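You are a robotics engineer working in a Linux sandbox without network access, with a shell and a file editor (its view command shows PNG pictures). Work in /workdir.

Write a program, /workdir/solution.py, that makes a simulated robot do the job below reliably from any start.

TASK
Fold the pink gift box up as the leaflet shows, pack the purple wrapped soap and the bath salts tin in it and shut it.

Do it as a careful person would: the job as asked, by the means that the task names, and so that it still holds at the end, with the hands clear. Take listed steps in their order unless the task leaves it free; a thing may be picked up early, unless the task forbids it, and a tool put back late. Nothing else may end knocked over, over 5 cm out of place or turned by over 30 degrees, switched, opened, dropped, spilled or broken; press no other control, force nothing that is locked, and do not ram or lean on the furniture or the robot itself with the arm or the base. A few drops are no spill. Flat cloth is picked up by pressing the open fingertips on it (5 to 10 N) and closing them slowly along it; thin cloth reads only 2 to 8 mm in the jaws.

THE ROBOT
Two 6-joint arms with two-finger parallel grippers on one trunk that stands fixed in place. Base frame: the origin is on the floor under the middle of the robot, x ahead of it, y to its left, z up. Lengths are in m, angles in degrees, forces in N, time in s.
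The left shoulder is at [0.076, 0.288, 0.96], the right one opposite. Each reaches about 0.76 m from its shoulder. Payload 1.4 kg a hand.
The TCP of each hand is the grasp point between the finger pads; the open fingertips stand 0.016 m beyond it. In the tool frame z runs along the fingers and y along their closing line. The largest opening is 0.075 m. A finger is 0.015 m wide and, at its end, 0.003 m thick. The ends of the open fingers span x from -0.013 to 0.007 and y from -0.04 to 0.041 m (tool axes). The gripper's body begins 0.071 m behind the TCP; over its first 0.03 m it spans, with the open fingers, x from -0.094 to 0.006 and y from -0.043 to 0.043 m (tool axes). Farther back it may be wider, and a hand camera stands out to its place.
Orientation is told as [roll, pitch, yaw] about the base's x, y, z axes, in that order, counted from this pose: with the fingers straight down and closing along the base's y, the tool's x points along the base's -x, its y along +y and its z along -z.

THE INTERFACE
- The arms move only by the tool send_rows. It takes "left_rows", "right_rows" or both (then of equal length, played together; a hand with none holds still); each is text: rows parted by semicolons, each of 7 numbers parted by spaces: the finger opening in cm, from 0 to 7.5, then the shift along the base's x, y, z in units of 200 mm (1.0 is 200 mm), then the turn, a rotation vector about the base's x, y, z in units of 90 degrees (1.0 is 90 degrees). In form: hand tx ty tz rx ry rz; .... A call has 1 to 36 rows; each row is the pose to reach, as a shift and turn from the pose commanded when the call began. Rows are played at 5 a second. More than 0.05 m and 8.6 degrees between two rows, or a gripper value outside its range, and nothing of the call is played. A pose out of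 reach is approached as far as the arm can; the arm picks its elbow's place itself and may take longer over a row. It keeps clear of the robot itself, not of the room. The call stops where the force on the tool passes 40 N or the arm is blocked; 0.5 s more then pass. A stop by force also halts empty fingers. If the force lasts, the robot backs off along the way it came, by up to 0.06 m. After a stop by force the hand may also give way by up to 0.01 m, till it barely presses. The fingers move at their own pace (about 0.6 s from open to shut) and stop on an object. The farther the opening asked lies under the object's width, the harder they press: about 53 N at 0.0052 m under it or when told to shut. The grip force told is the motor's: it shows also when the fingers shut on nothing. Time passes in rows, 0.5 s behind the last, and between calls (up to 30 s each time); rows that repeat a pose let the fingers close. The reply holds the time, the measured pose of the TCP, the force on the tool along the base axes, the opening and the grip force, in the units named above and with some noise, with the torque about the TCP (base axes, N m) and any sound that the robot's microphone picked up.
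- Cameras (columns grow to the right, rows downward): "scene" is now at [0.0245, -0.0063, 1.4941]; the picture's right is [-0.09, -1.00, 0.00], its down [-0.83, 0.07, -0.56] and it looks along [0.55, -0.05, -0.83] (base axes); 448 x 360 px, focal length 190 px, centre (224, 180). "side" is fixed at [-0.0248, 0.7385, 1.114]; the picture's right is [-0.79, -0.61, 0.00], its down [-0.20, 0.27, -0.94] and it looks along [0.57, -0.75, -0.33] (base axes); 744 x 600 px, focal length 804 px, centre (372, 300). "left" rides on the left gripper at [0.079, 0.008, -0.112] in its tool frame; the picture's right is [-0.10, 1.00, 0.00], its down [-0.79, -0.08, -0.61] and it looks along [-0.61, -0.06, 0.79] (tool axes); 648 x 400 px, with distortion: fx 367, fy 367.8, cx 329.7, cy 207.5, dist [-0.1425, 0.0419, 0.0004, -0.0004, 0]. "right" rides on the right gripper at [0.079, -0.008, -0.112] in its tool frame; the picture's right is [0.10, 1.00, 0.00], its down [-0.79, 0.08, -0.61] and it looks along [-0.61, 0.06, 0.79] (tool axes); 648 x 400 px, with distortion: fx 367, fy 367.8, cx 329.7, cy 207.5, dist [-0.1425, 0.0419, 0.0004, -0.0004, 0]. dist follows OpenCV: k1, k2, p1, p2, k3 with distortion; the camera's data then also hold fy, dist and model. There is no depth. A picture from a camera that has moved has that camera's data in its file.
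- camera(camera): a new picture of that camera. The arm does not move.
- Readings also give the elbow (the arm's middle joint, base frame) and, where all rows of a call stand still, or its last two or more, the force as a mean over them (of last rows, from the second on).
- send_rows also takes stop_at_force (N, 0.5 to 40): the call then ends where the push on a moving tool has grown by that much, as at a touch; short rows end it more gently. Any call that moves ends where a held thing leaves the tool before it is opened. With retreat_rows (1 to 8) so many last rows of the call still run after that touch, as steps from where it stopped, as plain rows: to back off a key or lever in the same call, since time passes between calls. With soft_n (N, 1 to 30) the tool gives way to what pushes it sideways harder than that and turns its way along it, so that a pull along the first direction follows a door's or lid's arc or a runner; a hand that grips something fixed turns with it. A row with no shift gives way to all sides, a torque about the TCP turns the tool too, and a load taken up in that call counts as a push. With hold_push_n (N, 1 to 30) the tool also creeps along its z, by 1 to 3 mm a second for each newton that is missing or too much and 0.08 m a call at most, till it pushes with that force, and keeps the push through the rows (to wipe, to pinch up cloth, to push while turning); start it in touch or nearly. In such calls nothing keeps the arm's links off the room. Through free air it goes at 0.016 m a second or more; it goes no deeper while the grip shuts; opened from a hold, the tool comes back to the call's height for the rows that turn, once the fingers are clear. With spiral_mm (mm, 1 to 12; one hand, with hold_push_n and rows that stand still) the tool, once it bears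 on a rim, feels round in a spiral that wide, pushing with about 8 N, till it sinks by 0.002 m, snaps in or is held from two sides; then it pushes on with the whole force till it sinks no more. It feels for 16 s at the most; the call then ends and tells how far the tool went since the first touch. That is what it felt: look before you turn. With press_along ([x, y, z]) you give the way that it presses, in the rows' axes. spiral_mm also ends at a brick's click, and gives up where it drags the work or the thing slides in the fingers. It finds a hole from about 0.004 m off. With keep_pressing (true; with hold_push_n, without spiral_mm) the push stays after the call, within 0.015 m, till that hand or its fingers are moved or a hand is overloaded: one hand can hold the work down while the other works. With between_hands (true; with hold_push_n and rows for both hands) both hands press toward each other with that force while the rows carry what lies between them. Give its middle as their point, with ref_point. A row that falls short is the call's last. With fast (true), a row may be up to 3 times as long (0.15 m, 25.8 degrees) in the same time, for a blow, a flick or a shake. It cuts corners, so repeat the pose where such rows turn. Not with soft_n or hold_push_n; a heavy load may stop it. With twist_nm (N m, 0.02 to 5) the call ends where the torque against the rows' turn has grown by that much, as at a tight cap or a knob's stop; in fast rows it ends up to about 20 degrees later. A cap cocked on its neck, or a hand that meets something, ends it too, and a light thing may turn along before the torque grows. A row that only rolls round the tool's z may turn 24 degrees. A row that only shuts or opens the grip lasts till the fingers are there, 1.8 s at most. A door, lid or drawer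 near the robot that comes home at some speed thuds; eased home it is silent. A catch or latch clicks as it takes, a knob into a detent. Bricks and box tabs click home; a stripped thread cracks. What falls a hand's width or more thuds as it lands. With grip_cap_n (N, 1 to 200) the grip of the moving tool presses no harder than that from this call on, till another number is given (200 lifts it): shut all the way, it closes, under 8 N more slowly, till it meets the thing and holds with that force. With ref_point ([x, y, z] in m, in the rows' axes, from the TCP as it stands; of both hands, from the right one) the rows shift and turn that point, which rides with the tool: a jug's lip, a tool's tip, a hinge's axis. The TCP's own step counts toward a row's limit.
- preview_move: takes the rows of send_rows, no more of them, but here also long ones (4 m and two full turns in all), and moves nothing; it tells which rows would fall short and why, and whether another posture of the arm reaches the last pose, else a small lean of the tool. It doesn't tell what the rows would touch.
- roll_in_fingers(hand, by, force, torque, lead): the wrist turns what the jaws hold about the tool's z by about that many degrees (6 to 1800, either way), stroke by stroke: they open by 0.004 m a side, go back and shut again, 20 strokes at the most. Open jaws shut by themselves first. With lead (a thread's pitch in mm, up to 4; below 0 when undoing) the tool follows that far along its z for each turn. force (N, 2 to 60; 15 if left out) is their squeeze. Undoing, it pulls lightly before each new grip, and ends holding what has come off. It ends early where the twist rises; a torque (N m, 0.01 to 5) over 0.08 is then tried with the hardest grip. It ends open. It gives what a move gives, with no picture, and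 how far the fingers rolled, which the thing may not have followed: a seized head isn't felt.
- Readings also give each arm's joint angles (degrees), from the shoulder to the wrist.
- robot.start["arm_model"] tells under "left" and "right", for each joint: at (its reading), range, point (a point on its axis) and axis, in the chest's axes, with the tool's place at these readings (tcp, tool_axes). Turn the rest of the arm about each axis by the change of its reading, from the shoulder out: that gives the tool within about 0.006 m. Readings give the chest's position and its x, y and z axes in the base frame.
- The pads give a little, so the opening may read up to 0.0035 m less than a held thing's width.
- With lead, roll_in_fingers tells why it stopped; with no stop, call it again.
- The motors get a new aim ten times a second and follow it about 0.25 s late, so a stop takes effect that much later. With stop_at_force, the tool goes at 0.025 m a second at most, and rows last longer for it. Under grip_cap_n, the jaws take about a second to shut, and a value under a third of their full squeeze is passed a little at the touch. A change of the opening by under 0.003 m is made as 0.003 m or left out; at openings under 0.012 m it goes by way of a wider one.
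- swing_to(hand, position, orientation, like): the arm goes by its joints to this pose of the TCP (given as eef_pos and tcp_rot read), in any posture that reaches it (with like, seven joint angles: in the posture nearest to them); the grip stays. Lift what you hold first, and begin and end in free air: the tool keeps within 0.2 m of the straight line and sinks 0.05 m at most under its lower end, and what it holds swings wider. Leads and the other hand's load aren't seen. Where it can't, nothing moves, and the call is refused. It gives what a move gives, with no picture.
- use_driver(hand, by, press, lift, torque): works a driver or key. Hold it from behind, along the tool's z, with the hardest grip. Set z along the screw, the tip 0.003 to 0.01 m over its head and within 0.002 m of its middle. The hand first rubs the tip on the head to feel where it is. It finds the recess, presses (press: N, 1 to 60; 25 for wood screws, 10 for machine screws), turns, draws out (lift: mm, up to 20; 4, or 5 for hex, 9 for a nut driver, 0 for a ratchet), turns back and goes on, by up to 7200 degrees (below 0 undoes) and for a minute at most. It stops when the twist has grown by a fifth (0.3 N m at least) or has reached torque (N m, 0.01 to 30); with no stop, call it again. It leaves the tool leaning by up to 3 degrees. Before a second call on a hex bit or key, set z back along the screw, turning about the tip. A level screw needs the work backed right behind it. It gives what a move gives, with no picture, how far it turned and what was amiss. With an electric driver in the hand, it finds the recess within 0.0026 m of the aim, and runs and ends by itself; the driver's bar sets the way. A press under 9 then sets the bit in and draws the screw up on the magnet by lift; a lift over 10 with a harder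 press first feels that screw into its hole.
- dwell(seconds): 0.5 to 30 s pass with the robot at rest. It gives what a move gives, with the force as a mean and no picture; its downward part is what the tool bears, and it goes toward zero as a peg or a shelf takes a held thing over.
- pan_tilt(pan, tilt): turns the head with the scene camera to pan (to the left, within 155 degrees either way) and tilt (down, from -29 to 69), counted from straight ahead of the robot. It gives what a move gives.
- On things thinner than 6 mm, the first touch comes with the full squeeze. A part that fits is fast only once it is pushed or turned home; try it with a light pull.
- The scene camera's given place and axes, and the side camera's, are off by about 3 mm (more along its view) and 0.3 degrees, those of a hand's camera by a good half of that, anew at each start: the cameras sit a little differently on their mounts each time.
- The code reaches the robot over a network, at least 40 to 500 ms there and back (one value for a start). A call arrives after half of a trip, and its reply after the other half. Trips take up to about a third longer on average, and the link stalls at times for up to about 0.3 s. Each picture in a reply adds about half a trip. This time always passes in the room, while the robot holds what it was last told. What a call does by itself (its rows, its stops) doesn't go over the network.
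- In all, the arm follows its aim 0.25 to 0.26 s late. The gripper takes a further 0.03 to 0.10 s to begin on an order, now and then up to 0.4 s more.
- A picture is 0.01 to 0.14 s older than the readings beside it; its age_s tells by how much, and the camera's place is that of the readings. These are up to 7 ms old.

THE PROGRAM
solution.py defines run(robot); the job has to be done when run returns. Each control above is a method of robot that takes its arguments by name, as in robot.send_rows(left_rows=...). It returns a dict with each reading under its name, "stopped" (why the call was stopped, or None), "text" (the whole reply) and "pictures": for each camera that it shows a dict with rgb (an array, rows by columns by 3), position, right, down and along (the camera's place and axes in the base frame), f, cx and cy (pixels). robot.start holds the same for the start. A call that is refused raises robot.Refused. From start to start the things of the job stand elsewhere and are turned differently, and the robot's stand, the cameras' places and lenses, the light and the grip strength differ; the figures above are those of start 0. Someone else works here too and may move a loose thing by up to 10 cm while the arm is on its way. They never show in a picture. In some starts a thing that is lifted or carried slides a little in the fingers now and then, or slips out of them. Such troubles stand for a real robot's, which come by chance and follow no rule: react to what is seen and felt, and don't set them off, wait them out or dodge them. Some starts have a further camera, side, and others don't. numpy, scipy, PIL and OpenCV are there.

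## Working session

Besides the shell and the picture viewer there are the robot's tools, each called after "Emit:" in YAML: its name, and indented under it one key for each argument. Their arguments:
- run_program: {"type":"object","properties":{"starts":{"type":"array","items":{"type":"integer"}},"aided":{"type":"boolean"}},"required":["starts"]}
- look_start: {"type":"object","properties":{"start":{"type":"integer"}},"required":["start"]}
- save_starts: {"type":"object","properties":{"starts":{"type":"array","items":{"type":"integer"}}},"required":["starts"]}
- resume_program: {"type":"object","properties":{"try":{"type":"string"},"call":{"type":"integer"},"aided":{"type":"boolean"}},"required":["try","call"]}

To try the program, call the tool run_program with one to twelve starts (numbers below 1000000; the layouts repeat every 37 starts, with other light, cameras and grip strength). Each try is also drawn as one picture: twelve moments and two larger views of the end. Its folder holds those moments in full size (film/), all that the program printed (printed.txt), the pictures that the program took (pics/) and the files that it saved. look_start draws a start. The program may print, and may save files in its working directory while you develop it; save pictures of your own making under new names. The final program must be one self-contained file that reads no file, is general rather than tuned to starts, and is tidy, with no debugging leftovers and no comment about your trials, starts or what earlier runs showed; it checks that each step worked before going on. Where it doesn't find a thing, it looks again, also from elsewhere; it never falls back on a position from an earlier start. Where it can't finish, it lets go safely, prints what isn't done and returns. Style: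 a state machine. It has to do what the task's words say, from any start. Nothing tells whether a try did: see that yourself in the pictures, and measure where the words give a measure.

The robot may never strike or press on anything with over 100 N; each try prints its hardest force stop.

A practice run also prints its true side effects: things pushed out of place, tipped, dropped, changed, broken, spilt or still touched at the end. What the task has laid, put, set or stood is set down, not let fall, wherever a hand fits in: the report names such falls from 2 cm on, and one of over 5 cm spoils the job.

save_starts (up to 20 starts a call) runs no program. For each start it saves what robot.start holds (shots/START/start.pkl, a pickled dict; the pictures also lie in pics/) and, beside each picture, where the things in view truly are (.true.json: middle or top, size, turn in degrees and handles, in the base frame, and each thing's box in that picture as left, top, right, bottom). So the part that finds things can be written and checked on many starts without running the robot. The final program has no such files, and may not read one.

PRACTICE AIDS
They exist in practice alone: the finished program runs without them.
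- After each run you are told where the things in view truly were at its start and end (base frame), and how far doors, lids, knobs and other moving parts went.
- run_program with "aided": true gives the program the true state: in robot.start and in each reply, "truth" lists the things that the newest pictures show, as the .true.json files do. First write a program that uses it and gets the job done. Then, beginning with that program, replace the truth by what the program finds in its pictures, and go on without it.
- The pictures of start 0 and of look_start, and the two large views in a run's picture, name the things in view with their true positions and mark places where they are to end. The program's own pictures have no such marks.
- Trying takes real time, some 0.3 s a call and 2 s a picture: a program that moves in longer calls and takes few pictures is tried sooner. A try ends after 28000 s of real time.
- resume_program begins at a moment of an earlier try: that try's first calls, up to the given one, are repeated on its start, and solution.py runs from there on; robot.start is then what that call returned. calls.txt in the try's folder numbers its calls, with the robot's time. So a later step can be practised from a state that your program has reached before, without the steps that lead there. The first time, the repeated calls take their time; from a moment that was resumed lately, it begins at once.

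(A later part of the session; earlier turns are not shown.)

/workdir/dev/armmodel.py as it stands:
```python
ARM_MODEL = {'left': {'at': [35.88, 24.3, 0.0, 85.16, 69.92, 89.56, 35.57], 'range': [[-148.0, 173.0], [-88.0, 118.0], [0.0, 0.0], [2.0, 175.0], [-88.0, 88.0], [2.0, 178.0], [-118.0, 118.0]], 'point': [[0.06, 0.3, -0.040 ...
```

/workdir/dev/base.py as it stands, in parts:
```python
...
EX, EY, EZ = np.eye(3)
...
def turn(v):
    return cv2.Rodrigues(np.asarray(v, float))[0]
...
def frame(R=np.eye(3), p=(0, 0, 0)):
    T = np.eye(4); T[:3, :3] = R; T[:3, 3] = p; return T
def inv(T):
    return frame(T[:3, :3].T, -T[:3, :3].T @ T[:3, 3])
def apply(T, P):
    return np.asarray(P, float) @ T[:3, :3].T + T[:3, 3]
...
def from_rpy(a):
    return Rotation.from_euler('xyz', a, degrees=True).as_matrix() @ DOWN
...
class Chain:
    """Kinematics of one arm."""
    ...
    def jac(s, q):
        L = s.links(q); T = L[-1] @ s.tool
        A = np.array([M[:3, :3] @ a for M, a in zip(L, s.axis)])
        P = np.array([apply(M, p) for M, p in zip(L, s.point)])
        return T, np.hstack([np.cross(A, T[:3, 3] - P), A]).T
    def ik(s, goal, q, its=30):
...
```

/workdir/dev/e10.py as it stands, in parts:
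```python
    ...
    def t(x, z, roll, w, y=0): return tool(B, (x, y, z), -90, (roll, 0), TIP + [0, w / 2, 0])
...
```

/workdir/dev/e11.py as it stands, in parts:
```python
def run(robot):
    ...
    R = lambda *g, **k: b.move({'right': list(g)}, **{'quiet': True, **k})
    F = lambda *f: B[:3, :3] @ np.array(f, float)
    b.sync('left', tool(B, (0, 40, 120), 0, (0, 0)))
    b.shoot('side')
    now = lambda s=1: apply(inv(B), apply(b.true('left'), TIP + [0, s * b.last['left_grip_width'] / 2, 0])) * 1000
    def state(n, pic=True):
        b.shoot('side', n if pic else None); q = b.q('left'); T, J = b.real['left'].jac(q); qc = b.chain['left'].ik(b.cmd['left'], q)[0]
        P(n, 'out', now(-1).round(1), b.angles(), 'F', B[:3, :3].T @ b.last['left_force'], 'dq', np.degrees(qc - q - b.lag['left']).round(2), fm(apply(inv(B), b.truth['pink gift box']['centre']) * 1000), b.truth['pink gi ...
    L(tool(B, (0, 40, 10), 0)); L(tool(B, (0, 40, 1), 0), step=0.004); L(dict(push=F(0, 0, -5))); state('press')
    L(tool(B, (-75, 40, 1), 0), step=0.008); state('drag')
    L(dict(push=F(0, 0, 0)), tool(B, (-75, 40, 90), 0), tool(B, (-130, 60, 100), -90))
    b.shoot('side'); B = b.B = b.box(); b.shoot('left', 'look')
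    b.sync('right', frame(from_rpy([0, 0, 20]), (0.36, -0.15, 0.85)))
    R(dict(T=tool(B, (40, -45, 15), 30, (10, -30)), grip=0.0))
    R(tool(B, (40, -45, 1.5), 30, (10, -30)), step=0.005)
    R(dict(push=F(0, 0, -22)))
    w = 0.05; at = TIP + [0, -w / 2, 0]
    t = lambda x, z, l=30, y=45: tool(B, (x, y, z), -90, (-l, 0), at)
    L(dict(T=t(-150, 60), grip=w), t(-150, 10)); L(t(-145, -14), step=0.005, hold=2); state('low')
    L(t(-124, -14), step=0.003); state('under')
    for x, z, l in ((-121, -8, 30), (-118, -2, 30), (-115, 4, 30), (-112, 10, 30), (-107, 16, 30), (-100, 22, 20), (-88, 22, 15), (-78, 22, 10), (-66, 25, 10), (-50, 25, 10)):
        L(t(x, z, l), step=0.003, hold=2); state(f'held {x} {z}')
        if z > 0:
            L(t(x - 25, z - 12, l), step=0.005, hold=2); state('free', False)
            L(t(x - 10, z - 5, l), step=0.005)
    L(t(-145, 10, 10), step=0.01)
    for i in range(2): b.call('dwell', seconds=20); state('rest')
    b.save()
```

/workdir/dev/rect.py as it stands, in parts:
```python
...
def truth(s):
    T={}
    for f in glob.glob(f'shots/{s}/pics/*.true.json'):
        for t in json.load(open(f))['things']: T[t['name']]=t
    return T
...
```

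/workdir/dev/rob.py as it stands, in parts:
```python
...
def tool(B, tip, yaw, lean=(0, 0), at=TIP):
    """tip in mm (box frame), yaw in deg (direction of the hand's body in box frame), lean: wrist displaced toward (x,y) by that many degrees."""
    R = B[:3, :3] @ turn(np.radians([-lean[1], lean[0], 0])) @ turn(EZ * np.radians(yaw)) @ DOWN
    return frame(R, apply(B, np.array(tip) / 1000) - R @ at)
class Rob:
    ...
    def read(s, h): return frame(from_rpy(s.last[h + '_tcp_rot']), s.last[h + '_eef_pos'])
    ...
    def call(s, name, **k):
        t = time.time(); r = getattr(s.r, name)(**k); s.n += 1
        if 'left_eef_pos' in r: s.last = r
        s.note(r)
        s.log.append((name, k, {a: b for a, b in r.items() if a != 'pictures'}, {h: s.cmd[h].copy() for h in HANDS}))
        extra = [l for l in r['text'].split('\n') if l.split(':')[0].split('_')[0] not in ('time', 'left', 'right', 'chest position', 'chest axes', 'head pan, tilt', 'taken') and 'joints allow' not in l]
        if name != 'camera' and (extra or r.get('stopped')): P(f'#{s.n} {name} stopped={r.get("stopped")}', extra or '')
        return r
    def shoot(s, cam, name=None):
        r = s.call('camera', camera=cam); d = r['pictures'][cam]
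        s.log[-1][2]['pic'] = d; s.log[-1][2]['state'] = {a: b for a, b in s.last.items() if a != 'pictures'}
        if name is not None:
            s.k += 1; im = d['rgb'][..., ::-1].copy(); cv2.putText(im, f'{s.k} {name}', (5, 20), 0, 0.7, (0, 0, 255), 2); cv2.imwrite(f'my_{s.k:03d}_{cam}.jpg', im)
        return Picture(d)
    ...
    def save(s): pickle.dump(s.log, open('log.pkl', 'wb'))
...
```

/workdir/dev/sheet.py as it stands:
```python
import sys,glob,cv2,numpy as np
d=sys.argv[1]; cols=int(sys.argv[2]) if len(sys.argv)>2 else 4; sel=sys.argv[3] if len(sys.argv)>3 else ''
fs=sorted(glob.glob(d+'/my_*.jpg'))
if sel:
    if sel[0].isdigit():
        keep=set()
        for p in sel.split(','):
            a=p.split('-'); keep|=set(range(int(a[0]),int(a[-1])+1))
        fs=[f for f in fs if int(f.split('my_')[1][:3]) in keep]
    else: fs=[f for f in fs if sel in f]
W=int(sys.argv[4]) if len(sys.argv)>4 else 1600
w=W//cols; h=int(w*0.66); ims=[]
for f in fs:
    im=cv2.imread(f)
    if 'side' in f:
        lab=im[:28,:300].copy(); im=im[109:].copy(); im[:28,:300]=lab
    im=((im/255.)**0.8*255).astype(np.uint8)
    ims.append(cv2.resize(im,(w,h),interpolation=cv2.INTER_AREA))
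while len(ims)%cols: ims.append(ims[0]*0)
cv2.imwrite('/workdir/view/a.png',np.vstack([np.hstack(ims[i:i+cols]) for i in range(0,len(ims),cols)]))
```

Emit:
run_program:
  starts: [0]
  aided: true

```text
start 0: the program ran to its end; ended at 130 s after 69 calls; force stops 0; side effects: wj gift is still touched; picture: runs/018_start0/film.png
truly, at the start (base frame, m): pink gift box middle [0.462, 0.098, 0.721], turned -14.0 degrees; purple wrapped soap middle [0.556, -0.25, 0.734], turned -80.0 degrees; pink gift box inside top [0.463, 0.1, 0.723], turned -14.0 degrees; bath salts tin middle [0.47, -0.258, 0.734], turned -84.0 degrees; pink gift box left side middle [0.358, 0.124, 0.721], turned to -0.0 degrees (shut 90.0, open 0.0); pink gift box left front ear middle [0.335, 0.029, 0.721], turned to -0.0 degrees (shut 90.0, open 0.0); pink gift box front wall middle [0.439, 0.004, 0.721], turned to -0.0 degrees (shut 90.0, open 0.0); pink gift box left back ear middle [0.381, 0.218, 0.721], turned to 0.0 degrees (shut 90.0, open 0.0); pink gift box wall top middle [0.432, -0.024, 0.721], turned to -0.0 degrees (shut 90.0, open 0.0); pink gift box inner wall middle [0.426, -0.052, 0.721], turned to -0.0 degrees (shut 90.0, open 0.0); pink gift box back wall middle [0.485, 0.193, 0.721], turned to -0.0 degrees (shut 90.0, open 0.0); pink gift box right side middle [0.566, 0.073, 0.721], turned to -0.0 degrees (shut 90.0, open 0.0); pink gift box right front ear middle [0.543, -0.021, 0.721], turned to -0.0 degrees (shut 90.0, open 0.0); pink gift box left lid wing middle [0.414, 0.308, 0.721], turned to 0.0 degrees (shut 90.0, open 0.0); pink gift box lid middle [0.507, 0.282, 0.721], turned to 0.0 degrees (shut 90.0, open 0.0); pink gift box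 right back ear middle [0.589, 0.167, 0.721], turned to 0.0 degrees (shut 90.0, open 0.0)
truly, at the end (base frame, m): pink gift box middle [0.436, 0.105, 0.721], turned -14.0 degrees; purple wrapped soap middle [0.556, -0.25, 0.734], turned -80.0 degrees; pink gift box inside top [0.436, 0.107, 0.723], turned -14.0 degrees; bath salts tin middle [0.47, -0.258, 0.734], turned -84.0 degrees; pink gift box left side middle [0.332, 0.131, 0.721], turned to -0.0 degrees (shut 90.0, open 0.0); pink gift box left back ear middle [0.355, 0.224, 0.722], turned to 0.0 degrees (shut 90.0, open 0.0); pink gift box front wall middle [0.412, 0.01, 0.721], turned to 0.0 degrees (shut 90.0, open 0.0); pink gift box right front ear middle [0.516, -0.015, 0.722], turned to 0.0 degrees (shut 90.0, open 0.0); pink gift box right side middle [0.54, 0.079, 0.722], turned to 0.0 degrees (shut 90.0, open 0.0); pink gift box wall top middle [0.405, -0.018, 0.722], turned to -0.0 degrees (shut 90.0, open 0.0); pink gift box inner wall middle [0.399, -0.045, 0.722], turned to -0.0 degrees (shut 90.0, open 0.0); pink gift box back wall middle [0.459, 0.199, 0.721], turned to 0.0 degrees (shut 90.0, open 0.0); pink gift box left front ear middle [0.308, 0.036, 0.721], turned to 0.0 degrees (shut 90.0, open 0.0); pink gift box left lid wing middle [0.388, 0.315, 0.722], turned to 0.0 degrees (shut 90.0, open 0.0); pink gift box right back ear middle [0.563, 0.173, 0.722], turned to 0.0 degrees (shut 90.0, open 0.0); pink gift box lid middle [0.481, 0.289, 0.721], turned to -0.0 degrees (shut 90.0, open 0.0)
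truly, parts that move: pink gift box left side turns from 90 (shut) to 0 (open) degrees: -0 at the start, -0 to -0 on the way, -0 at the end; pink gift box left front ear turns from 90 (shut) to 0 (open) degrees: -0 at the start, -0 to -0 on the way, 0 at the end; pink gift box front wall turns from 90 (shut) to 0 (open) degrees: -0 at the start, -0 to -0 on the way, 0 at the end; pink gift box left back ear turns from 90 (shut) to 0 (open) degrees: 0 at the start, 0 to 0 on the way, 0 at the end; pink gift box wall top turns from 90 (shut) to 0 (open) degrees: -0 at the start, -0 to -0 on the way, -0 at the end; pink gift box inner wall turns from 90 (shut) to 0 (open) degrees: -0 at the start, -0 to -0 on the way, -0 at the end; pink gift box back wall turns from 90 (shut) to 0 (open) degrees: -0 at the start, -0 to -0 on the way, 0 at the end; pink gift box right side turns from 90 (shut) to 0 (open) degrees: -0 at the start, -0 to -0 on the way, 0 at the end
```

```bash
cd /workdir; d=$(ls -d runs/* | tail -1); cat $d/out.txt; python3 dev/sheet.py $d 4
```

```text
#1 |l -4,39,119 e -4,-1,-1 F -4,0,-1 w75 |  | 0,0,-1 -14 
press out [-0.9  2.4  1.2]  F [-3.5037  1.7245  7.4   ] dq [-0.09  1.75  0.15 -1.04 -0.01 -0.32] 0,0,-1 -14.0
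drag out [-53.1   1.4   2.5]  F [ 5.0448 -0.0142  2.4   ] dq [ 0.1   1.42  1.31  2.07 -0.38 -0.19] -26,0,0 -14.0
#12 |r -8,-266,117 e 4,0,5 F 2,2,1 w75 |  | 0,0,0 -14 
low out [-145.6   44.9  -14.7]  F [-1.2372 -0.4115  1.9   ] dq [-0.29 -0.29  0.06  0.07 -0.35 -0.22] 0,0,-1 -14.0
under out [-143.2   46.9  -19.2]  F [-10.1634  -1.8126   9.9   ] dq [-0.87  0.35 -1.06 -2.79  0.88 -0.78] 0,0,-1 -14.0
held -121 -8 out [-142.6   46.8  -17. ]  F [-3.954  -1.0889 -3.4   ] dq [-0.34 -0.3  -0.97 -2.78  2.01 -0.72] 0,0,-1 -14.0
held -118 -2 out [-142.7   47.2  -13. ]  F [-3.1052 -1.1865 -4.4   ] dq [-0.26 -0.49 -1.07 -3.1   2.42 -0.7 ] 0,0,-1 -14.0
held -115 4 out [-142.5   47.2   -8.8]  F [-3.5656 -0.5798 -4.4   ] dq [-0.36 -0.74 -1.   -3.64  2.58 -0.75] 0,0,-1 -14.0
free out [-145.1   46.6  -10.8]  F [ 1.2367 -0.4131  1.5   ] dq [-0.16 -0.43 -0.24 -0.34  0.07 -0.16] 0,0,-1 -14.0
held -112 10 out [-142.8   49.1   -3.6]  F [-4.0516 -1.9377 -4.7   ] dq [-0.18 -0.57 -1.19 -4.25  2.61 -1.21] 0,0,-1 -14.0
free out [-145.    46.4   -5.3]  F [0.3161 1.2125 2.2   ] dq [-0.12 -0.1  -0.44 -0.91  0.62 -0.28] 0,0,-1 -14.0
held -107 16 out [-142.6   48.9   -0.4]  F [-4.1236 -0.822  -4.6   ] dq [-0.34 -0.9  -1.37 -4.71  3.   -1.2 ] 0,0,-1 -14.0
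free out [-144.4   46.8   -1.7]  F [-0.752  -0.2906  1.3   ] dq [-0.08 -0.25 -0.34 -2.    1.15 -0.6 ] 0,0,-1 -14.0
held -100 22 out [-102.    44.7   20.5]  F [-2.3766  0.4381  0.7   ] dq [-0.03 -0.15 -0.18  0.09  0.24 -0.19] 0,0,-1 -14.0
free out [-127.9   47.1    8.2]  F [ 1.2367 -0.4131 -2.    ] dq [-0.14 -0.37 -0.18 -0.08 -0.5  -0.23] 0,0,-1 -14.0
held -88 22 out [-89.4  44.7  20.8]  F [-2.183  -0.3382  0.6   ] dq [-0.07 -0.   -0.4   0.46  0.1  -0.14] 0,0,-1 -14.0
free out [-112.8   45.6   11.1]  F [ 2.0366 -1.1412 -0.2   ] dq [-0.01  0.13  0.17 -0.39 -0.27 -0.18] 0,0,-1 -14.0
held -78 22 out [-79.2  44.1  20.4]  F [-3.0071  0.487   0.5   ] dq [-0.12 -0.12 -0.28  0.41  0.15 -0.14] 0,0,-1 -14.0
free out [-103.2   45.2   10.1]  F [ 2.1583 -0.3894 -1.    ] dq [ 0.15 -0.07  0.25 -0.4   0.2   0.04] 0,0,-1 -14.0
held -66 25 out [-67.1  44.4  23.3]  F [-2.2317 -0.5564  0.8   ] dq [-0.07 -0.19 -0.17  0.24  0.19  0.21] 0,0,-1 -14.0
free out [-92.3  45.5  12.9]  F [ 2.7166  0.2651 -0.5   ] dq [ 0.    0.12 -0.26  0.04  0.02  0.22] 0,0,-1 -14.0
held -50 25 out [-52.2  45.   23.5]  F [-3.5656 -0.5798 -0.2   ] dq [-0.19 -0.24 -0.05 -0.14 -0.21 -0.22] 0,0,-1 -14.0
free out [-75.6  46.   12.6]  F [ 1.3337 -0.3889 -0.2   ] dq [ 0.24  0.06 -0.21  0.16  0.2   0.02] 0,0,-1 -14.0
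rest out [-145.6   45.3   10.2]  F [ 0.7518 -0.1217 -0.7   ] dq [-0.2   0.01 -0.04 -0.04 -0.38 -0.3 ] 0,0,-1 -14.0
rest out [-145.9   45.2   10.3]  F [ 0.776  -0.2188 -0.9   ] dq [-0.27  0.14 -0.22  0.1  -0.43 -0.37] 0,0,-1 -14.0
```

View /workdir/view/a.png

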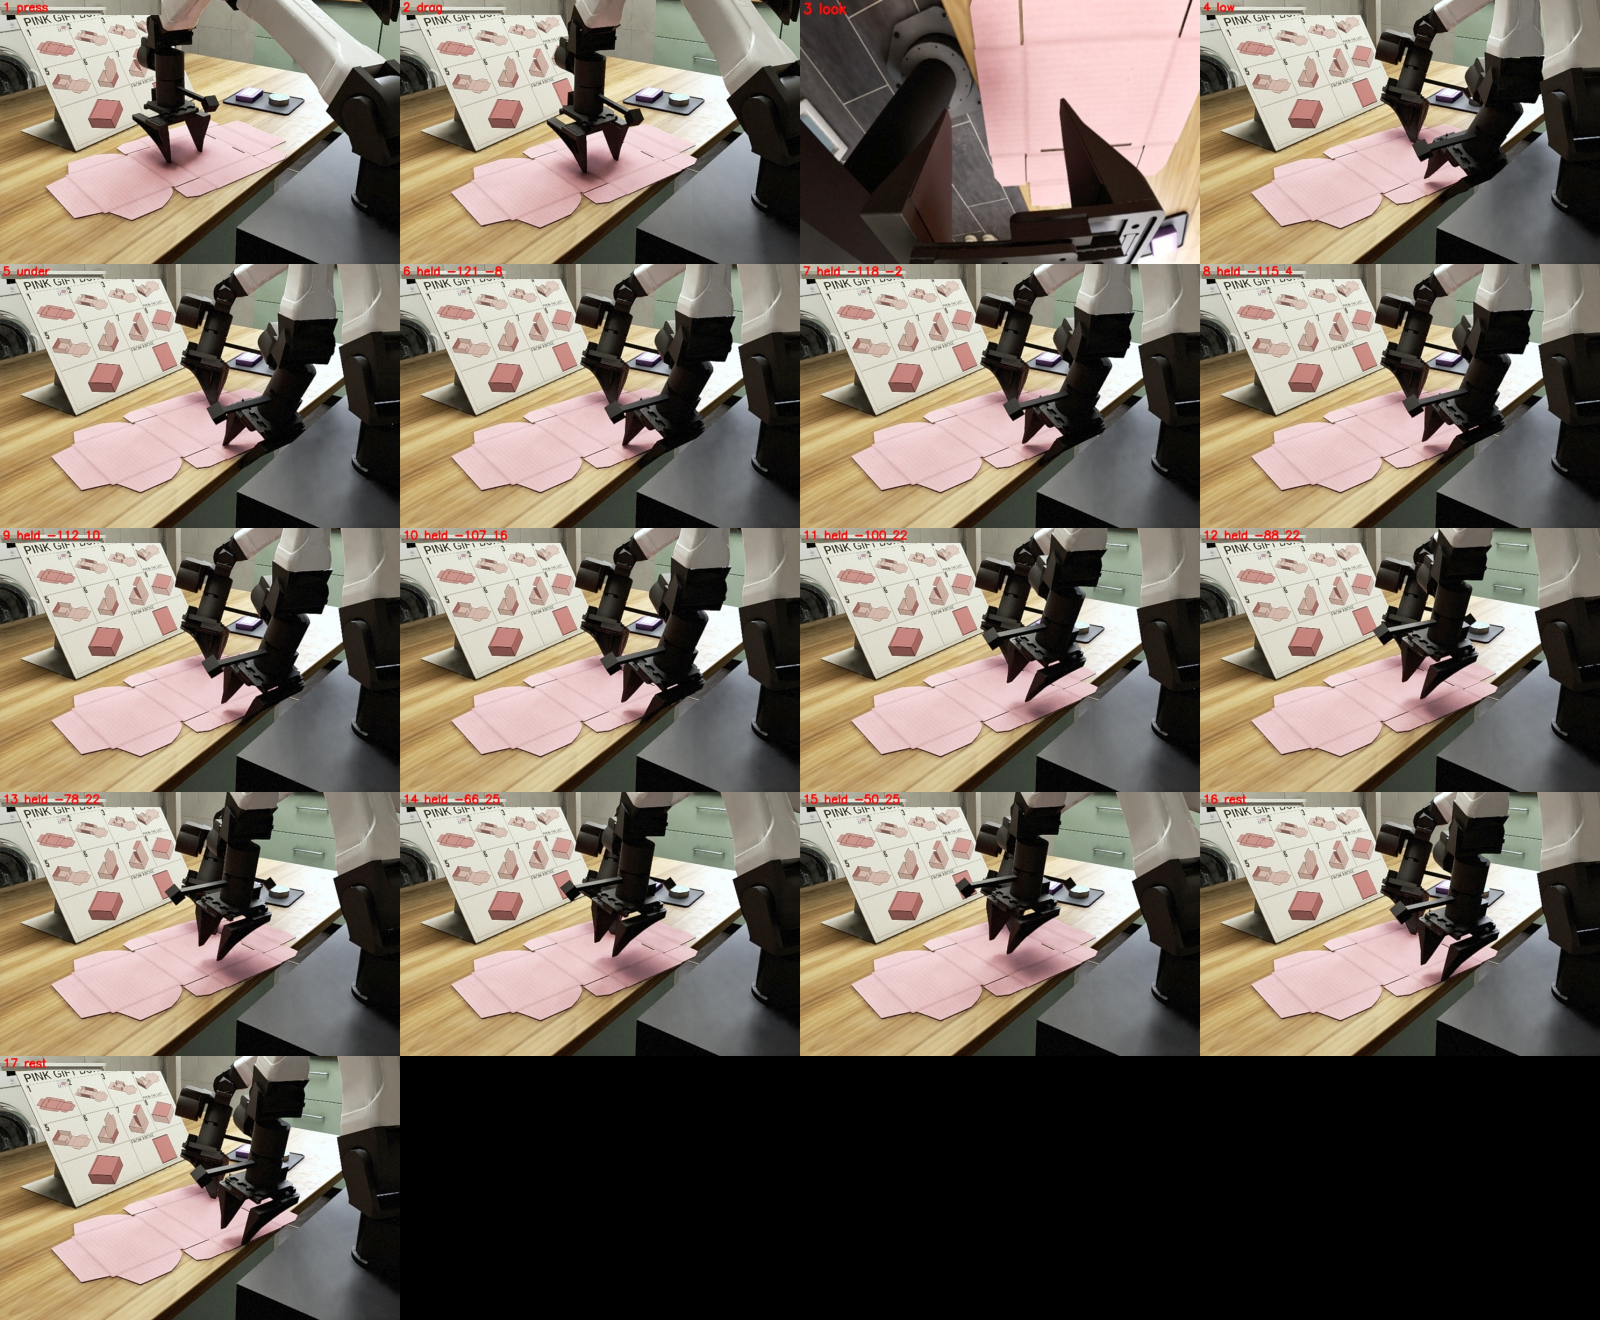

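```bash
cd /workdir; python3 - <<'EOF'
s=open('dev/e11.py').read()
a=s.index("    L(tool(B, (0, 40, 10), 0));"); z=s.index("    b.shoot('side'); B = b.B")
s=s[:a]+'''    L(tool(B, (0, 40, 10), 0)); L(tool(B, (0, 40, 1), 0), step=0.004); L(dict(push=F(0, 0, -8))); state('press', False)
    x = 0
    for i in range(8):
        x -= 14; L(dict(T=tool(B, (x, 40, 1), 0), push=F(-3.5, 0, -8)), step=0.008); state('drag', False)
        if apply(inv(B), b.truth['pink gift box']['centre'])[0] < -0.06: break
    x = now()[0]
    L(dict(T=tool(B, (x, 40, 1), 0), push=F(0, 0, -3))); L(dict(push=F(0, 0, 0)), tool(B, (x, 40, 90), 0), tool(B, (-150, 60, 100), -90))
'''+s[z:]
s=s.replace("state(f'held {x} {z}')","state(f'held {x} {z}', z in (-8, 10, 22, 25))")
open('dev/e11.py','w').write(s)
EOF
cat dev/base.py dev/armmodel.py dev/rob.py dev/e11.py > solution.py
```

```text
(no output)
```

Emit:
run_program:
  starts: [0]
  aided: true

```text
start 0: the program ran to its end; ended at 137 s after 80 calls; force stops 0; side effects: wj gift is still touched; picture: runs/019_start0/film.png
truly, at the start (base frame, m): pink gift box middle [0.462, 0.098, 0.721], turned -14.0 degrees; purple wrapped soap middle [0.556, -0.25, 0.734], turned -80.0 degrees; pink gift box inside top [0.463, 0.1, 0.723], turned -14.0 degrees; bath salts tin middle [0.47, -0.258, 0.734], turned -84.0 degrees; pink gift box left side middle [0.358, 0.124, 0.721], turned to -0.0 degrees (shut 90.0, open 0.0); pink gift box left front ear middle [0.335, 0.029, 0.721], turned to -0.0 degrees (shut 90.0, open 0.0); pink gift box front wall middle [0.439, 0.004, 0.721], turned to -0.0 degrees (shut 90.0, open 0.0); pink gift box left back ear middle [0.381, 0.218, 0.721], turned to 0.0 degrees (shut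 90.0, open 0.0); pink gift box wall top middle [0.432, -0.024, 0.721], turned to -0.0 degrees (shut 90.0, open 0.0); pink gift box inner wall middle [0.426, -0.052, 0.721], turned to -0.0 degrees (shut 90.0, open 0.0); pink gift box back wall middle [0.485, 0.193, 0.721], turned to -0.0 degrees (shut 90.0, open 0.0); pink gift box right side middle [0.566, 0.073, 0.721], turned to -0.0 degrees (shut 90.0, open 0.0); pink gift box right front ear middle [0.543, -0.021, 0.721], turned to -0.0 degrees (shut 90.0, open 0.0); pink gift box left lid wing middle [0.414, 0.308, 0.721], turned to 0.0 degrees (shut 90.0, open 0.0); pink gift box lid middle [0.507, 0.282, 0.721], turned to 0.0 degrees (shut 90.0, open 0.0); pink gift box right back ear middle [0.589, 0.167, 0.721], turned to 0.0 degrees (shut 90.0, open 0.0)
truly, at the end (base frame, m): pink gift box middle [0.402, 0.113, 0.721], turned -16.0 degrees; purple wrapped soap middle [0.556, -0.25, 0.734], turned -80.0 degrees; pink gift box inside top [0.403, 0.115, 0.723], turned -16.0 degrees; bath salts tin middle [0.47, -0.258, 0.734], turned -84.0 degrees; pink gift box left side middle [0.299, 0.142, 0.722], turned to 1.1 degrees (shut 90.0, open 0.0); pink gift box front wall middle [0.376, 0.02, 0.721], turned to 0.0 degrees (shut 90.0, open 0.0); pink gift box left back ear middle [0.326, 0.235, 0.722], turned to 0.0 degrees (shut 90.0, open 0.0); pink gift box right front ear middle [0.479, -0.01, 0.722], turned to 0.0 degrees (shut 90.0, open 0.0); pink gift box wall top middle [0.368, -0.008, 0.722], turned to -0.0 degrees (shut 90.0, open 0.0); pink gift box right side middle [0.505, 0.084, 0.722], turned to 0.0 degrees (shut 90.0, open 0.0); pink gift box inner wall middle [0.36, -0.036, 0.722], turned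 to -0.0 degrees (shut 90.0, open 0.0); pink gift box back wall middle [0.429, 0.207, 0.721], turned to 0.0 degrees (shut 90.0, open 0.0); pink gift box left front ear middle [0.273, 0.048, 0.722], turned to 0.0 degrees (shut 90.0, open 0.0); pink gift box left lid wing middle [0.362, 0.324, 0.722], turned to 0.0 degrees (shut 90.0, open 0.0); pink gift box right back ear middle [0.532, 0.177, 0.722], turned to 0.0 degrees (shut 90.0, open 0.0); pink gift box lid middle [0.454, 0.295, 0.721], turned to -0.0 degrees (shut 90.0, open 0.0)
truly, parts that move: pink gift box left side turns from 90 (shut) to 0 (open) degrees: -0 at the start, -0 to 7.1 on the way, 1.1 at the end; pink gift box left front ear turns from 90 (shut) to 0 (open) degrees: -0 at the start, -0 to -0 on the way, 0 at the end; pink gift box front wall turns from 90 (shut) to 0 (open) degrees: -0 at the start, -0 to -0 on the way, 0 at the end; pink gift box left back ear turns from 90 (shut) to 0 (open) degrees: 0 at the start, 0 to 0 on the way, 0 at the end; pink gift box wall top turns from 90 (shut) to 0 (open) degrees: -0 at the start, -0 to -0 on the way, -0 at the end; pink gift box inner wall turns from 90 (shut) to 0 (open) degrees: -0 at the start, -0 to -0 on the way, -0 at the end; pink gift box back wall turns from 90 (shut) to 0 (open) degrees: -0 at the start, -0 to -0 on the way, 0 at the end; pink gift box right side turns from 90 (shut) to 0 (open) degrees: -0 at the start, -0 to -0 on the way, 0 at the end
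```

```bash
cd /workdir; d=$(ls -d runs/* | tail -1); cat $d/out.txt | cut -c1-200; python3 dev/sheet.py $d 4
```

```text
#1 |l -1,39,121 e -1,-1,1 F -5,0,0 w75 |  | 0,0,-1 -14 
press out [-0.5  1.8  0.7]  F [ 1.273   1.5426 10.7   ] dq [-0.1   2.49  0.71 -1.81  0.22 -0.34] 0,0,-1 -14.0
drag out [-16.    2.4   1.6]  F [6.9652 0.5533 7.6   ] dq [ 0.15  3.32  1.16  3.3  -0.19 -0.28] -10,1,-1 -14.0
drag out [-29.7   2.3   1.5]  F [3.5257 1.1616 8.3   ] dq [ 0.13  3.14  1.32  3.23 -0.21 -0.29] -20,0,-1 -14.0
drag out [-42.9   2.3   1.3]  F [6.6031 0.7744 7.7   ] dq [ 0.13  3.06  1.3   3.43 -0.25 -0.29] -30,0,-1 -14.0
drag out [-56.5   2.6   1.5]  F [7.2568 0.6239 7.    ] dq [ 0.21  2.85  1.56  3.2  -0.16 -0.21] -39,1,-1 -14.0
drag out [-71.4   2.7   1.6]  F [5.8992 0.707  7.4   ] dq [ 0.22  2.68  1.7   2.84 -0.15 -0.2 ] -51,0,-1 -15.0
drag out [-83.9   2.4   1.4]  F [5.6546 0.442  7.    ] dq [ 0.18  2.49  1.89  2.95 -0.2  -0.15] -62,-1,-1 -15.0
#23 |r 33,-263,118 e 4,1,5 F 0,1,1 w75 |  | 0,0,0 -15 
#27 send_rows stopped=None ["left hand out of reach, approached as far as the arm can: row 7 (row 7: the arm would meet the robot's body; short by 0.012 m and 1.0 degrees)"]
low out [-147.2   45.5  -17.5]  F [-0.8125  0.714   1.5   ] dq [-0.42 -1.34  0.26  0.3  -0.28 -0.02] 0,0,-1 -15.0
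under out [-126.8   45.2  -18. ]  F [-2.4148 -0.647   0.8   ] dq [-0.27 -1.23  0.03  0.58  0.07  0.06] 0,0,-1 -15.0
held -121 -8 out [-126.3   45.8  -12.1]  F [-0.7986 -0.1105 -2.1   ] dq [-0.38 -0.95  0.06 -0.43  0.07 -0.17] 0,0,-1 -15.0
held -118 -2 out [-127.2   46.2   -8. ] ls=4 F [-0.3605 -0.2001 -3.4   ] dq [-0.49 -1.06  0.   -1.14  0.4  -0.45] 0,0,-1 -15.0
held -115 4 out [-128.3   47.    -4.1] ls=6 F [-1.6042  0.1913 -3.4   ] dq [-0.46 -1.27 -0.24 -1.43  0.77 -0.71] 0,0,-1 -15.0
free out [-144.7   48.2  -12.2]  F [1.6093 0.9488 0.7   ] dq [-0.27 -1.44 -0.2   0.54 -0.41 -0.01] 0,0,-1 -15.0
held -112 10 out [-129.7   45.7   -0.4] ls=7 F [-2.7305 -0.6281 -3.2   ] dq [-0.67 -1.37 -0.83 -1.08  1.54 -0.75] 0,0,-1 -15.0
free out [-141.6   47.8   -6.4]  F [1.442  0.8005 1.7   ] dq [-0.37 -1.55 -0.32  0.95 -0.5  -0.2 ] 0,0,-1 -15.0
held -107 16 out [-130.    47.8    4.3] ls=7 F [-2.8012 -0.7506 -4.3   ] dq [-0.42 -1.03 -1.04 -2.37  1.98 -0.78] 1,1,-1 -16.0
free out [-137.9   48.1   -0.8]  F [0.5278 0.3485 2.4   ] dq [-0.4  -1.47 -0.47  0.78 -0.44 -0.15] 1,1,-1 -16.0
held -100 22 out [-104.1   45.4   17.3]  F [-1.4956  0.9451 -0.1   ] dq [-0.38 -0.95 -0.42  0.65 -0.1   0.11] 1,1,-1 -16.0
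free out [-129.6   47.6    5.7]  F [0.3069 1.9457 1.1   ] dq [-0.27 -1.02 -0.57  0.83 -0.47 -0.06] 1,1,-1 -16.0
held -88 22 out [-91.8  45.7  18. ]  F [-1.6818  0.4811  0.5   ] dq [-0.24 -0.65 -0.49  0.55 -0.1   0.17] 1,1,-1 -16.0
free out [-116.    46.5    7.3]  F [ 1.8232 -0.2362 -1.    ] dq [-0.13 -0.72  0.02 -0.16 -0.2   0.12] 1,1,-1 -16.0
held -78 22 out [-81.9  45.1  18.3]  F [-2.0821  1.2021  0.6   ] dq [-0.17 -0.6  -0.33  0.24  0.13  0.05] 1,1,-1 -16.0
free out [-105.9   46.     7.9]  F [ 1.6111 -0.6036 -1.3   ] dq [-0.18 -0.11 -0.77  0.79 -0.19  0.28] 1,1,-1 -16.0
held -66 25 out [-69.9  45.3  20.8]  F [-2.7822 -0.4349  0.4   ] dq [-0.31 -0.58 -0.53  0.53 -0.17  0.16] 1,1,-1 -16.0
free out [-93.9  46.2  10. ]  F [ 1.906   0.6142 -1.7   ] dq [ 0.01 -0.36 -0.58  0.66  0.01  0.24] 1,1,-1 -16.0
held -50 25 out [-54.5  45.7  21. ]  F [-2.5891 -0.3832  0.6   ] dq [-0.26 -0.5  -0.56  0.33 -0.17  0.32] 1,1,-1 -16.0
free out [-78.   46.3   9.9]  F [ 1.894  -0.1137 -0.7   ] dq [-0.   -0.34 -0.59  0.61 -0.02  0.33] 1,1,-1 -16.0
rest out [-148.4   46.5    7.8]  F [ 1.392  -0.5588 -0.9   ] dq [-0.4  -0.42 -0.52  0.47 -0.45  0.13] 1,1,-1 -16.0
rest out [-148.5   46.5    7.9]  F [ 0.935  -0.7848 -1.1   ] dq [-0.46 -0.31 -0.65  0.58 -0.48  0.17] 1,1,-1 -16.0
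```

```bash
cd /workdir; cat > dev/t6.py <<'EOF'
import pickle,sys
exec(open('dev/base.py').read()); exec(open('dev/armmodel.py').read())
KP = np.array([80, 80, 80, 10, 10, 10.0])
log=pickle.load(open(sys.argv[1]+'/log.pkl','rb')); h='left'
ch=Chain(ARM_MODEL[h],np.array([0,0,.96])); R=turn(EZ*np.radians(-15)); qp=None
for i,(name,k,r,cmd) in enumerate(log):
    if name!='send_rows' or h+'_rows' not in k or i<int(sys.argv[2]) or i>int(sys.argv[3]): continue
    T=frame(from_rpy(r[h+'_tcp_rot']),r[h+'_eef_pos']); q,_=ch.ik(T,np.radians(r[h+'_joint angles'])[ch.used]); T,J=ch.jac(q)
    tau=J.T@np.r_[r.get(h+'_mean force',r[h+'_force']),r[h+'_wrist_torque']]
    print(i,'tau',(-tau).round(2),'moved',np.degrees(q-(q if qp is None else qp)).round(1),'F',(R.T@r.get(h+'_mean force',r[h+'_force'])).round(1)); qp=q
print(R.T@J[:3])
EOF
python3 dev/t6.py runs/019_start0 26 50
```

```text
26 tau [ 0.35  0.53  0.56  0.18 -0.39  0.13] moved [0. 0. 0. 0. 0. 0.] F [1.  1.3 2.7]
27 tau [-0.17  0.28 -0.25 -0.04 -0.04  0.03] moved [ -0.1  28.    0.1 -27.2  -0.2  -0.9] F [-1.3 -0.3  2.4]
29 tau [-0.24 -0.22 -0.73 -0.3   0.09 -0.14] moved [-3.5  0.7 -3.7  2.1 -1.8 -3.2] F [-2.4 -0.6  0.8]
31 tau [-0.1  -0.89 -0.8  -0.44  0.22 -0.09] moved [-0.3 -2.5 -0.5  3.6 -0.2 -0.2] F [-1.2 -0.1 -2.8]
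33 tau [-0.1  -1.05 -0.92 -0.48  0.37 -0.22] moved [-0.3 -2.  -0.5  3.3 -0.5 -0.1] F [-1.4 -0.3 -3.6]
35 tau [-0.22 -1.1  -1.06 -0.52  0.4  -0.21] moved [-0.4 -1.8 -0.3  2.8 -0.6 -0.1] F [-1.8 -0.6 -3.7]
37 tau [ 0.16  0.47  0.35  0.21 -0.26  0.12] moved [ 3.6  3.4  4.7 -9.   2.8  2.8] F [0.8 0.6 1.9]
39 tau [ 0.12 -0.79 -0.92 -0.48  0.1  -0.11] moved [-2.  -2.5 -2.7  4.6 -1.5 -1.9] F [-1.2  0.7 -2. ]
40 tau [-0.46 -1.2  -1.25 -0.59  0.55 -0.22] moved [-1.8 -2.7 -2.   6.6 -2.3 -1.3] F [-2.5 -1.2 -3.9]
42 tau [ 0.11  0.46  0.49  0.24 -0.21  0.12] moved [ 3.4  2.9  4.3 -8.7  3.7  2.8] F [1.1 0.3 1.5]
44 tau [-0.42 -0.87 -0.84 -0.42  0.46 -0.21] moved [-2.3 -2.5 -2.5  5.2 -2.5 -2. ] F [-1.9 -1.3 -3. ]
45 tau [-0.34 -1.47 -1.71 -0.82  0.55 -0.24] moved [-2.  -2.3 -2.7  7.4 -1.9 -1.4] F [-3.  -0.6 -4.2]
47 tau [ 0.22  0.58  0.44  0.25 -0.29  0.12] moved [ 3.5  2.6  4.4 -9.5  4.   2.6] F [0.9 0.8 2.3]
49 tau [ 0.04 -0.77 -0.74 -0.42  0.17 -0.12] moved [-2.  -2.3 -3.   6.  -1.5 -1.8] F [-0.7  0.1 -2.3]
50 tau [-0.01 -0.15 -0.7  -0.39 -0.04 -0.07] moved [ -5.6  -0.1 -13.1  20.   -5.9  -3.9] F [-2.   0.3  0.8]
[[-0.0631 -0.1789 -0.4087 -0.2072  0.0448 -0.0411]
 [-0.2957  0.0768  0.1756  0.089   0.156   0.0015]
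 [ 0.     -0.2766 -0.1922 -0.0676  0.0551 -0.0159]]
```

```bash
cd /workdir; python3 - <<'EOF'
s=open('dev/e11.py').read()
a=s.index("    t = lambda x, z, l=30");
s=s[:a]+'''    t = lambda x, z, l=25, y=40: tool(B, (x, y, z), -90, (-l, 0), at)
    L(dict(T=t(-135, 50), grip=w), t(-140, 10)); L(t(-138, -18), step=0.005, hold=2); state('low', False)
    L(t(-122, -18), step=0.003); state('under')
    def pose(a, l=25, d=18):
        a, lr = np.radians(a), np.radians(l)
        return t(-81.5 - 51 * np.cos(a) + d * np.sin(lr), 51 * np.sin(a) - d * np.cos(lr), l)
    for a, f in ((3, 2), (8, 4), (14, 6), (20, 6), (30, 6), (40, 5), (50, 4)):
        L(dict(T=pose(a), push=F(f, 0, f * 0.5)), step=0.003); state(f'a {a}', a in (20, 50))
    L(dict(push=F(0, 0, 0))); state('nopush', False)
    L(t(-140, 0), step=0.005); state('free')
    L(t(-115, 10), step=0.005)
    for x, z, l in ((-100, 22, 20), (-85, 22, 15), (-70, 22, 10), (-55, 25, 10), (-35, 25, 10)):
        L(t(x, z, l), step=0.003, hold=2); state(f'held {x} {z}')
        L(t(-135, 5, l), step=0.008, hold=2); state('free', False)
        L(t(-115, 10, l), step=0.008)
    L(t(-145, 10, 10), step=0.01)
    for i in range(2): b.call('dwell', seconds=15); state('rest')
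    b.save()
'''
s=s.replace("< -0.06: break","< -0.057: break").replace("state('drag', False)","b.shoot('side')")
open('dev/e11.py','w').write(s)
EOF
cat dev/base.py dev/armmodel.py dev/rob.py dev/e11.py > solution.py
```

```text
(no output)
```

Emit:
run_program:
  starts: [0]
  aided: true

```text
start 0: the program ran to its end; ended at 128 s after 80 calls; force stops 0; side effects: wj gift is still touched; picture: runs/020_start0/film.png
truly, at the start (base frame, m): pink gift box middle [0.462, 0.098, 0.721], turned -14.0 degrees; purple wrapped soap middle [0.556, -0.25, 0.734], turned -80.0 degrees; pink gift box inside top [0.463, 0.1, 0.723], turned -14.0 degrees; bath salts tin middle [0.47, -0.258, 0.734], turned -84.0 degrees; pink gift box left side middle [0.358, 0.124, 0.721], turned to -0.0 degrees (shut 90.0, open 0.0); pink gift box left front ear middle [0.335, 0.029, 0.721], turned to -0.0 degrees (shut 90.0, open 0.0); pink gift box front wall middle [0.439, 0.004, 0.721], turned to -0.0 degrees (shut 90.0, open 0.0); pink gift box left back ear middle [0.381, 0.218, 0.721], turned to 0.0 degrees (shut 90.0, open 0.0); pink gift box wall top middle [0.432, -0.024, 0.721], turned to -0.0 degrees (shut 90.0, open 0.0); pink gift box inner wall middle [0.426, -0.052, 0.721], turned to -0.0 degrees (shut 90.0, open 0.0); pink gift box back wall middle [0.485, 0.193, 0.721], turned to -0.0 degrees (shut 90.0, open 0.0); pink gift box right side middle [0.566, 0.073, 0.721], turned to -0.0 degrees (shut 90.0, open 0.0); pink gift box right front ear middle [0.543, -0.021, 0.721], turned to -0.0 degrees (shut 90.0, open 0.0); pink gift box left lid wing middle [0.414, 0.308, 0.721], turned to 0.0 degrees (shut 90.0, open 0.0); pink gift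 box lid middle [0.507, 0.282, 0.721], turned to 0.0 degrees (shut 90.0, open 0.0); pink gift box right back ear middle [0.589, 0.167, 0.721], turned to 0.0 degrees (shut 90.0, open 0.0)
truly, at the end (base frame, m): pink gift box middle [0.412, 0.117, 0.721], turned -21.0 degrees; purple wrapped soap middle [0.556, -0.25, 0.734], turned -80.0 degrees; pink gift box inside top [0.413, 0.118, 0.723], turned -21.0 degrees; bath salts tin middle [0.47, -0.258, 0.734], turned -84.0 degrees; pink gift box left side middle [0.314, 0.153, 0.733], turned to 25.6 degrees (shut 90.0, open 0.0); pink gift box front wall middle [0.378, 0.026, 0.721], turned to 0.0 degrees (shut 90.0, open 0.0); pink gift box right front ear middle [0.478, -0.012, 0.722], turned to 0.0 degrees (shut 90.0, open 0.0); pink gift box left back ear middle [0.348, 0.244, 0.733], turned to 0.0 degrees (shut 90.0, open 0.0); pink gift box wall top middle [0.368, -0.001, 0.722], turned to -0.0 degrees (shut 90.0, open 0.0); pink gift box right side middle [0.512, 0.079, 0.722], turned to 0.0 degrees (shut 90.0, open 0.0); pink gift box inner wall middle [0.358, -0.028, 0.722], turned to -0.0 degrees (shut 90.0, open 0.0); pink gift box left front ear middle [0.28, 0.062, 0.733], turned to 0.0 degrees (shut 90.0, open 0.0); pink gift box back wall middle [0.446, 0.208, 0.721], turned to 0.0 degrees (shut 90.0, open 0.0); pink gift box right back ear middle [0.546, 0.17, 0.722], turned to 0.0 degrees (shut 90.0, open 0.0); pink gift box left lid wing middle [0.389, 0.331, 0.722], turned to 0.0 degrees (shut 90.0, open 0.0); pink gift box lid middle [0.478, 0.294, 0.721], turned to -0.0 degrees (shut 90.0, open 0.0)
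truly, parts that move: pink gift box left side turns from 90 (shut) to 0 (open) degrees: -0 at the start, -0 to 55.7 on the way, 25.6 at the end; pink gift box left front ear turns from 90 (shut) to 0 (open) degrees: -0 at the start, -0 to -0 on the way, 0 at the end; pink gift box front wall turns from 90 (shut) to 0 (open) degrees: -0 at the start, -0 to -0 on the way, 0 at the end; pink gift box left back ear turns from 90 (shut) to 0 (open) degrees: 0 at the start, 0 to 0 on the way, 0 at the end; pink gift box wall top turns from 90 (shut) to 0 (open) degrees: -0 at the start, -0 to -0 on the way, -0 at the end; pink gift box inner wall turns from 90 (shut) to 0 (open) degrees: -0 at the start, -0 to -0 on the way, -0 at the end; pink gift box back wall turns from 90 (shut) to 0 (open) degrees: -0 at the start, -0 to -0 on the way, 0 at the end; pink gift box right side turns from 90 (shut) to 0 (open) degrees: -0 at the start, -0 to -0 on the way, 0 at the end
```

```bash
cd /workdir; d=$(ls -d runs/* | tail -1); cat $d/out.txt | cut -c1-200; python3 dev/sheet.py $d 4
```

```text
#1 |l -1,39,123 e -1,-1,3 F -6,0,0 w75 |  | 0,0,-1 -14 
press out [-0.7  1.9  0.5]  F [1.4203 1.784  9.    ] dq [-0.14  2.51  0.61 -1.75  0.12 -0.37] 0,0,-1 -14.0
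#23 |r 32,-264,118 e 5,1,6 F 0,-1,1 w75 |  | 0,0,0 -15 
low out [-139.    42.2  -18.1]  F [-2.132  -0.1571  3.6   ] dq [ 0.19 -0.02 -0.07 -0.2  -0.27 -0.07] 0,0,-1 -15.0
under out [-129.1   42.5  -18.3]  F [-5.9578 -0.5611  9.    ] dq [-0.77  0.24 -0.83 -0.43 -0.73 -0.47] 0,0,-1 -15.0
a 3 out [-125.7   41.6  -12.7] ls=3 F [-1.6042  0.1913 -2.4   ] dq [-0.5  -0.33 -1.15 -2.32  0.12 -0.69] 0,0,-1 -15.0
a 8 out [-124.2   41.9   -8.2] ls=7 F [-3.3188  1.1813 -3.7   ] dq [-0.45 -0.87 -1.93 -4.62  1.11 -1.09] 0,0,-1 -15.0
a 14 out [-121.6   44.7   -2.4] ls=13 F [-6.1667  1.7641 -5.2   ] dq [ 0.02 -1.3  -2.49 -7.57  1.94 -1.17] 1,1,0 -15.0
a 20 out [-119.2   45.6    3.1] ls=20 F [-5.3542  1.05   -3.2   ] dq [ 0.11 -1.32 -2.09 -8.28  1.72 -0.97] 2,1,0 -15.0
a 30 out [-114.6   45.7   12. ] ls=32 F [-6.9464  1.9692 -3.3   ] dq [-0.   -1.16 -2.31 -7.87  1.33 -1.05] 2,1,-1 -16.0
a 40 out [-108.3   45.2   21. ] ls=44 F [-4.8643  0.7672 -3.7   ] dq [-0.07 -0.58 -1.84 -6.77  0.56 -0.78] 2,1,-1 -16.0
a 50 out [-101.    44.    26.8] ls=56 F [-5.7216  1.2621 -2.2   ] dq [-0.17 -0.57 -1.62 -4.63  0.   -0.65] 2,1,-1 -16.0
nopush out [-113.9   41.9   21.3] ls=42 F [-0.4501 -0.6383 -2.6   ] dq [-0.12  0.25 -0.27 -1.49  0.39  0.2 ] 2,1,-1 -16.0
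free out [-143.3   41.8   -1.6] ls=26 F [-0.0985  1.5265  2.6   ] dq [-0.25 -0.35 -0.39  0.23 -0.29 -0.09] 2,1,-1 -16.0
held -100 22 out [-115.5   39.9   18.7] ls=41 F [-3.3946 -0.0814 -1.    ] dq [-0.33  0.3  -0.57 -2.49  1.5  -0.52] 2,1,-1 -16.0
free out [-137.8   41.8    2.9] ls=26 F [0.8106 0.8384 1.9   ] dq [ 0.01 -0.36 -0.62  0.79 -0.06  0.09] 2,1,-1 -16.0
held -85 22 out [-118.7   42.9   13.8] ls=37 F [-6.4805  0.2306  2.    ] dq [-0.44 -0.4  -1.55 -4.11  2.33 -0.81] 2,1,-1 -16.0
free out [-135.9   41.1    5.8] ls=26 F [ 2.9255 -0.8726 -1.    ] dq [-0.11  0.38 -0.44  0.22 -0.38 -0.15] 2,1,-1 -16.0
held -70 22 out [-118.1   44.8   16.3] ls=39 F [-7.793  -1.0529  2.2   ] dq [-0.66 -0.35 -1.87 -6.8   2.47 -1.14] 3,2,-1 -16.0
free out [-135.3   40.3    5.8] ls=26 F [ 1.3592 -0.0499 -1.9   ] dq [-0.08  0.29 -0.2   0.06 -0.23 -0.23] 3,2,-1 -16.0
held -55 25 out [-113.1   47.1   19.6] ls=43 F [-9.4818 -0.1595  3.    ] dq [-0.5  -0.64 -1.71 -9.13  2.69 -1.51] 5,3,-1 -18.0
free out [-135.9   40.4    5.5] ls=26 F [ 2.7185 -0.0998  0.    ] dq [-0.15  0.17 -0.11 -0.13 -0.28 -0.38] 5,3,-1 -18.0
held -35 25 out [-107.4   50.    21.3] ls=45 F [-10.8152  -0.2062   5.    ] dq [ -0.61  -0.46  -2.22 -11.75   2.65  -1.55] 9,6,-1 -21.0
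free out [-135.6   41.2    5.1] ls=26 F [ 1.1919 -0.1983 -1.7   ] dq [-0.03  0.1  -0.23  0.13 -0.34 -0.04] 9,6,-1 -21.0
rest out [-145.2   40.2   10.5] ls=26 F [ 0.9987 -0.25   -0.7   ] dq [-0.01  0.33 -0.32  0.26 -0.05  0.02] 9,6,-1 -21.0
rest out [-145.3   40.2   10.7] ls=26 F [ 1.2109  0.1174 -1.3   ] dq [-0.05  0.45 -0.42  0.33 -0.09 -0.02] 9,6,-1 -21.0
```

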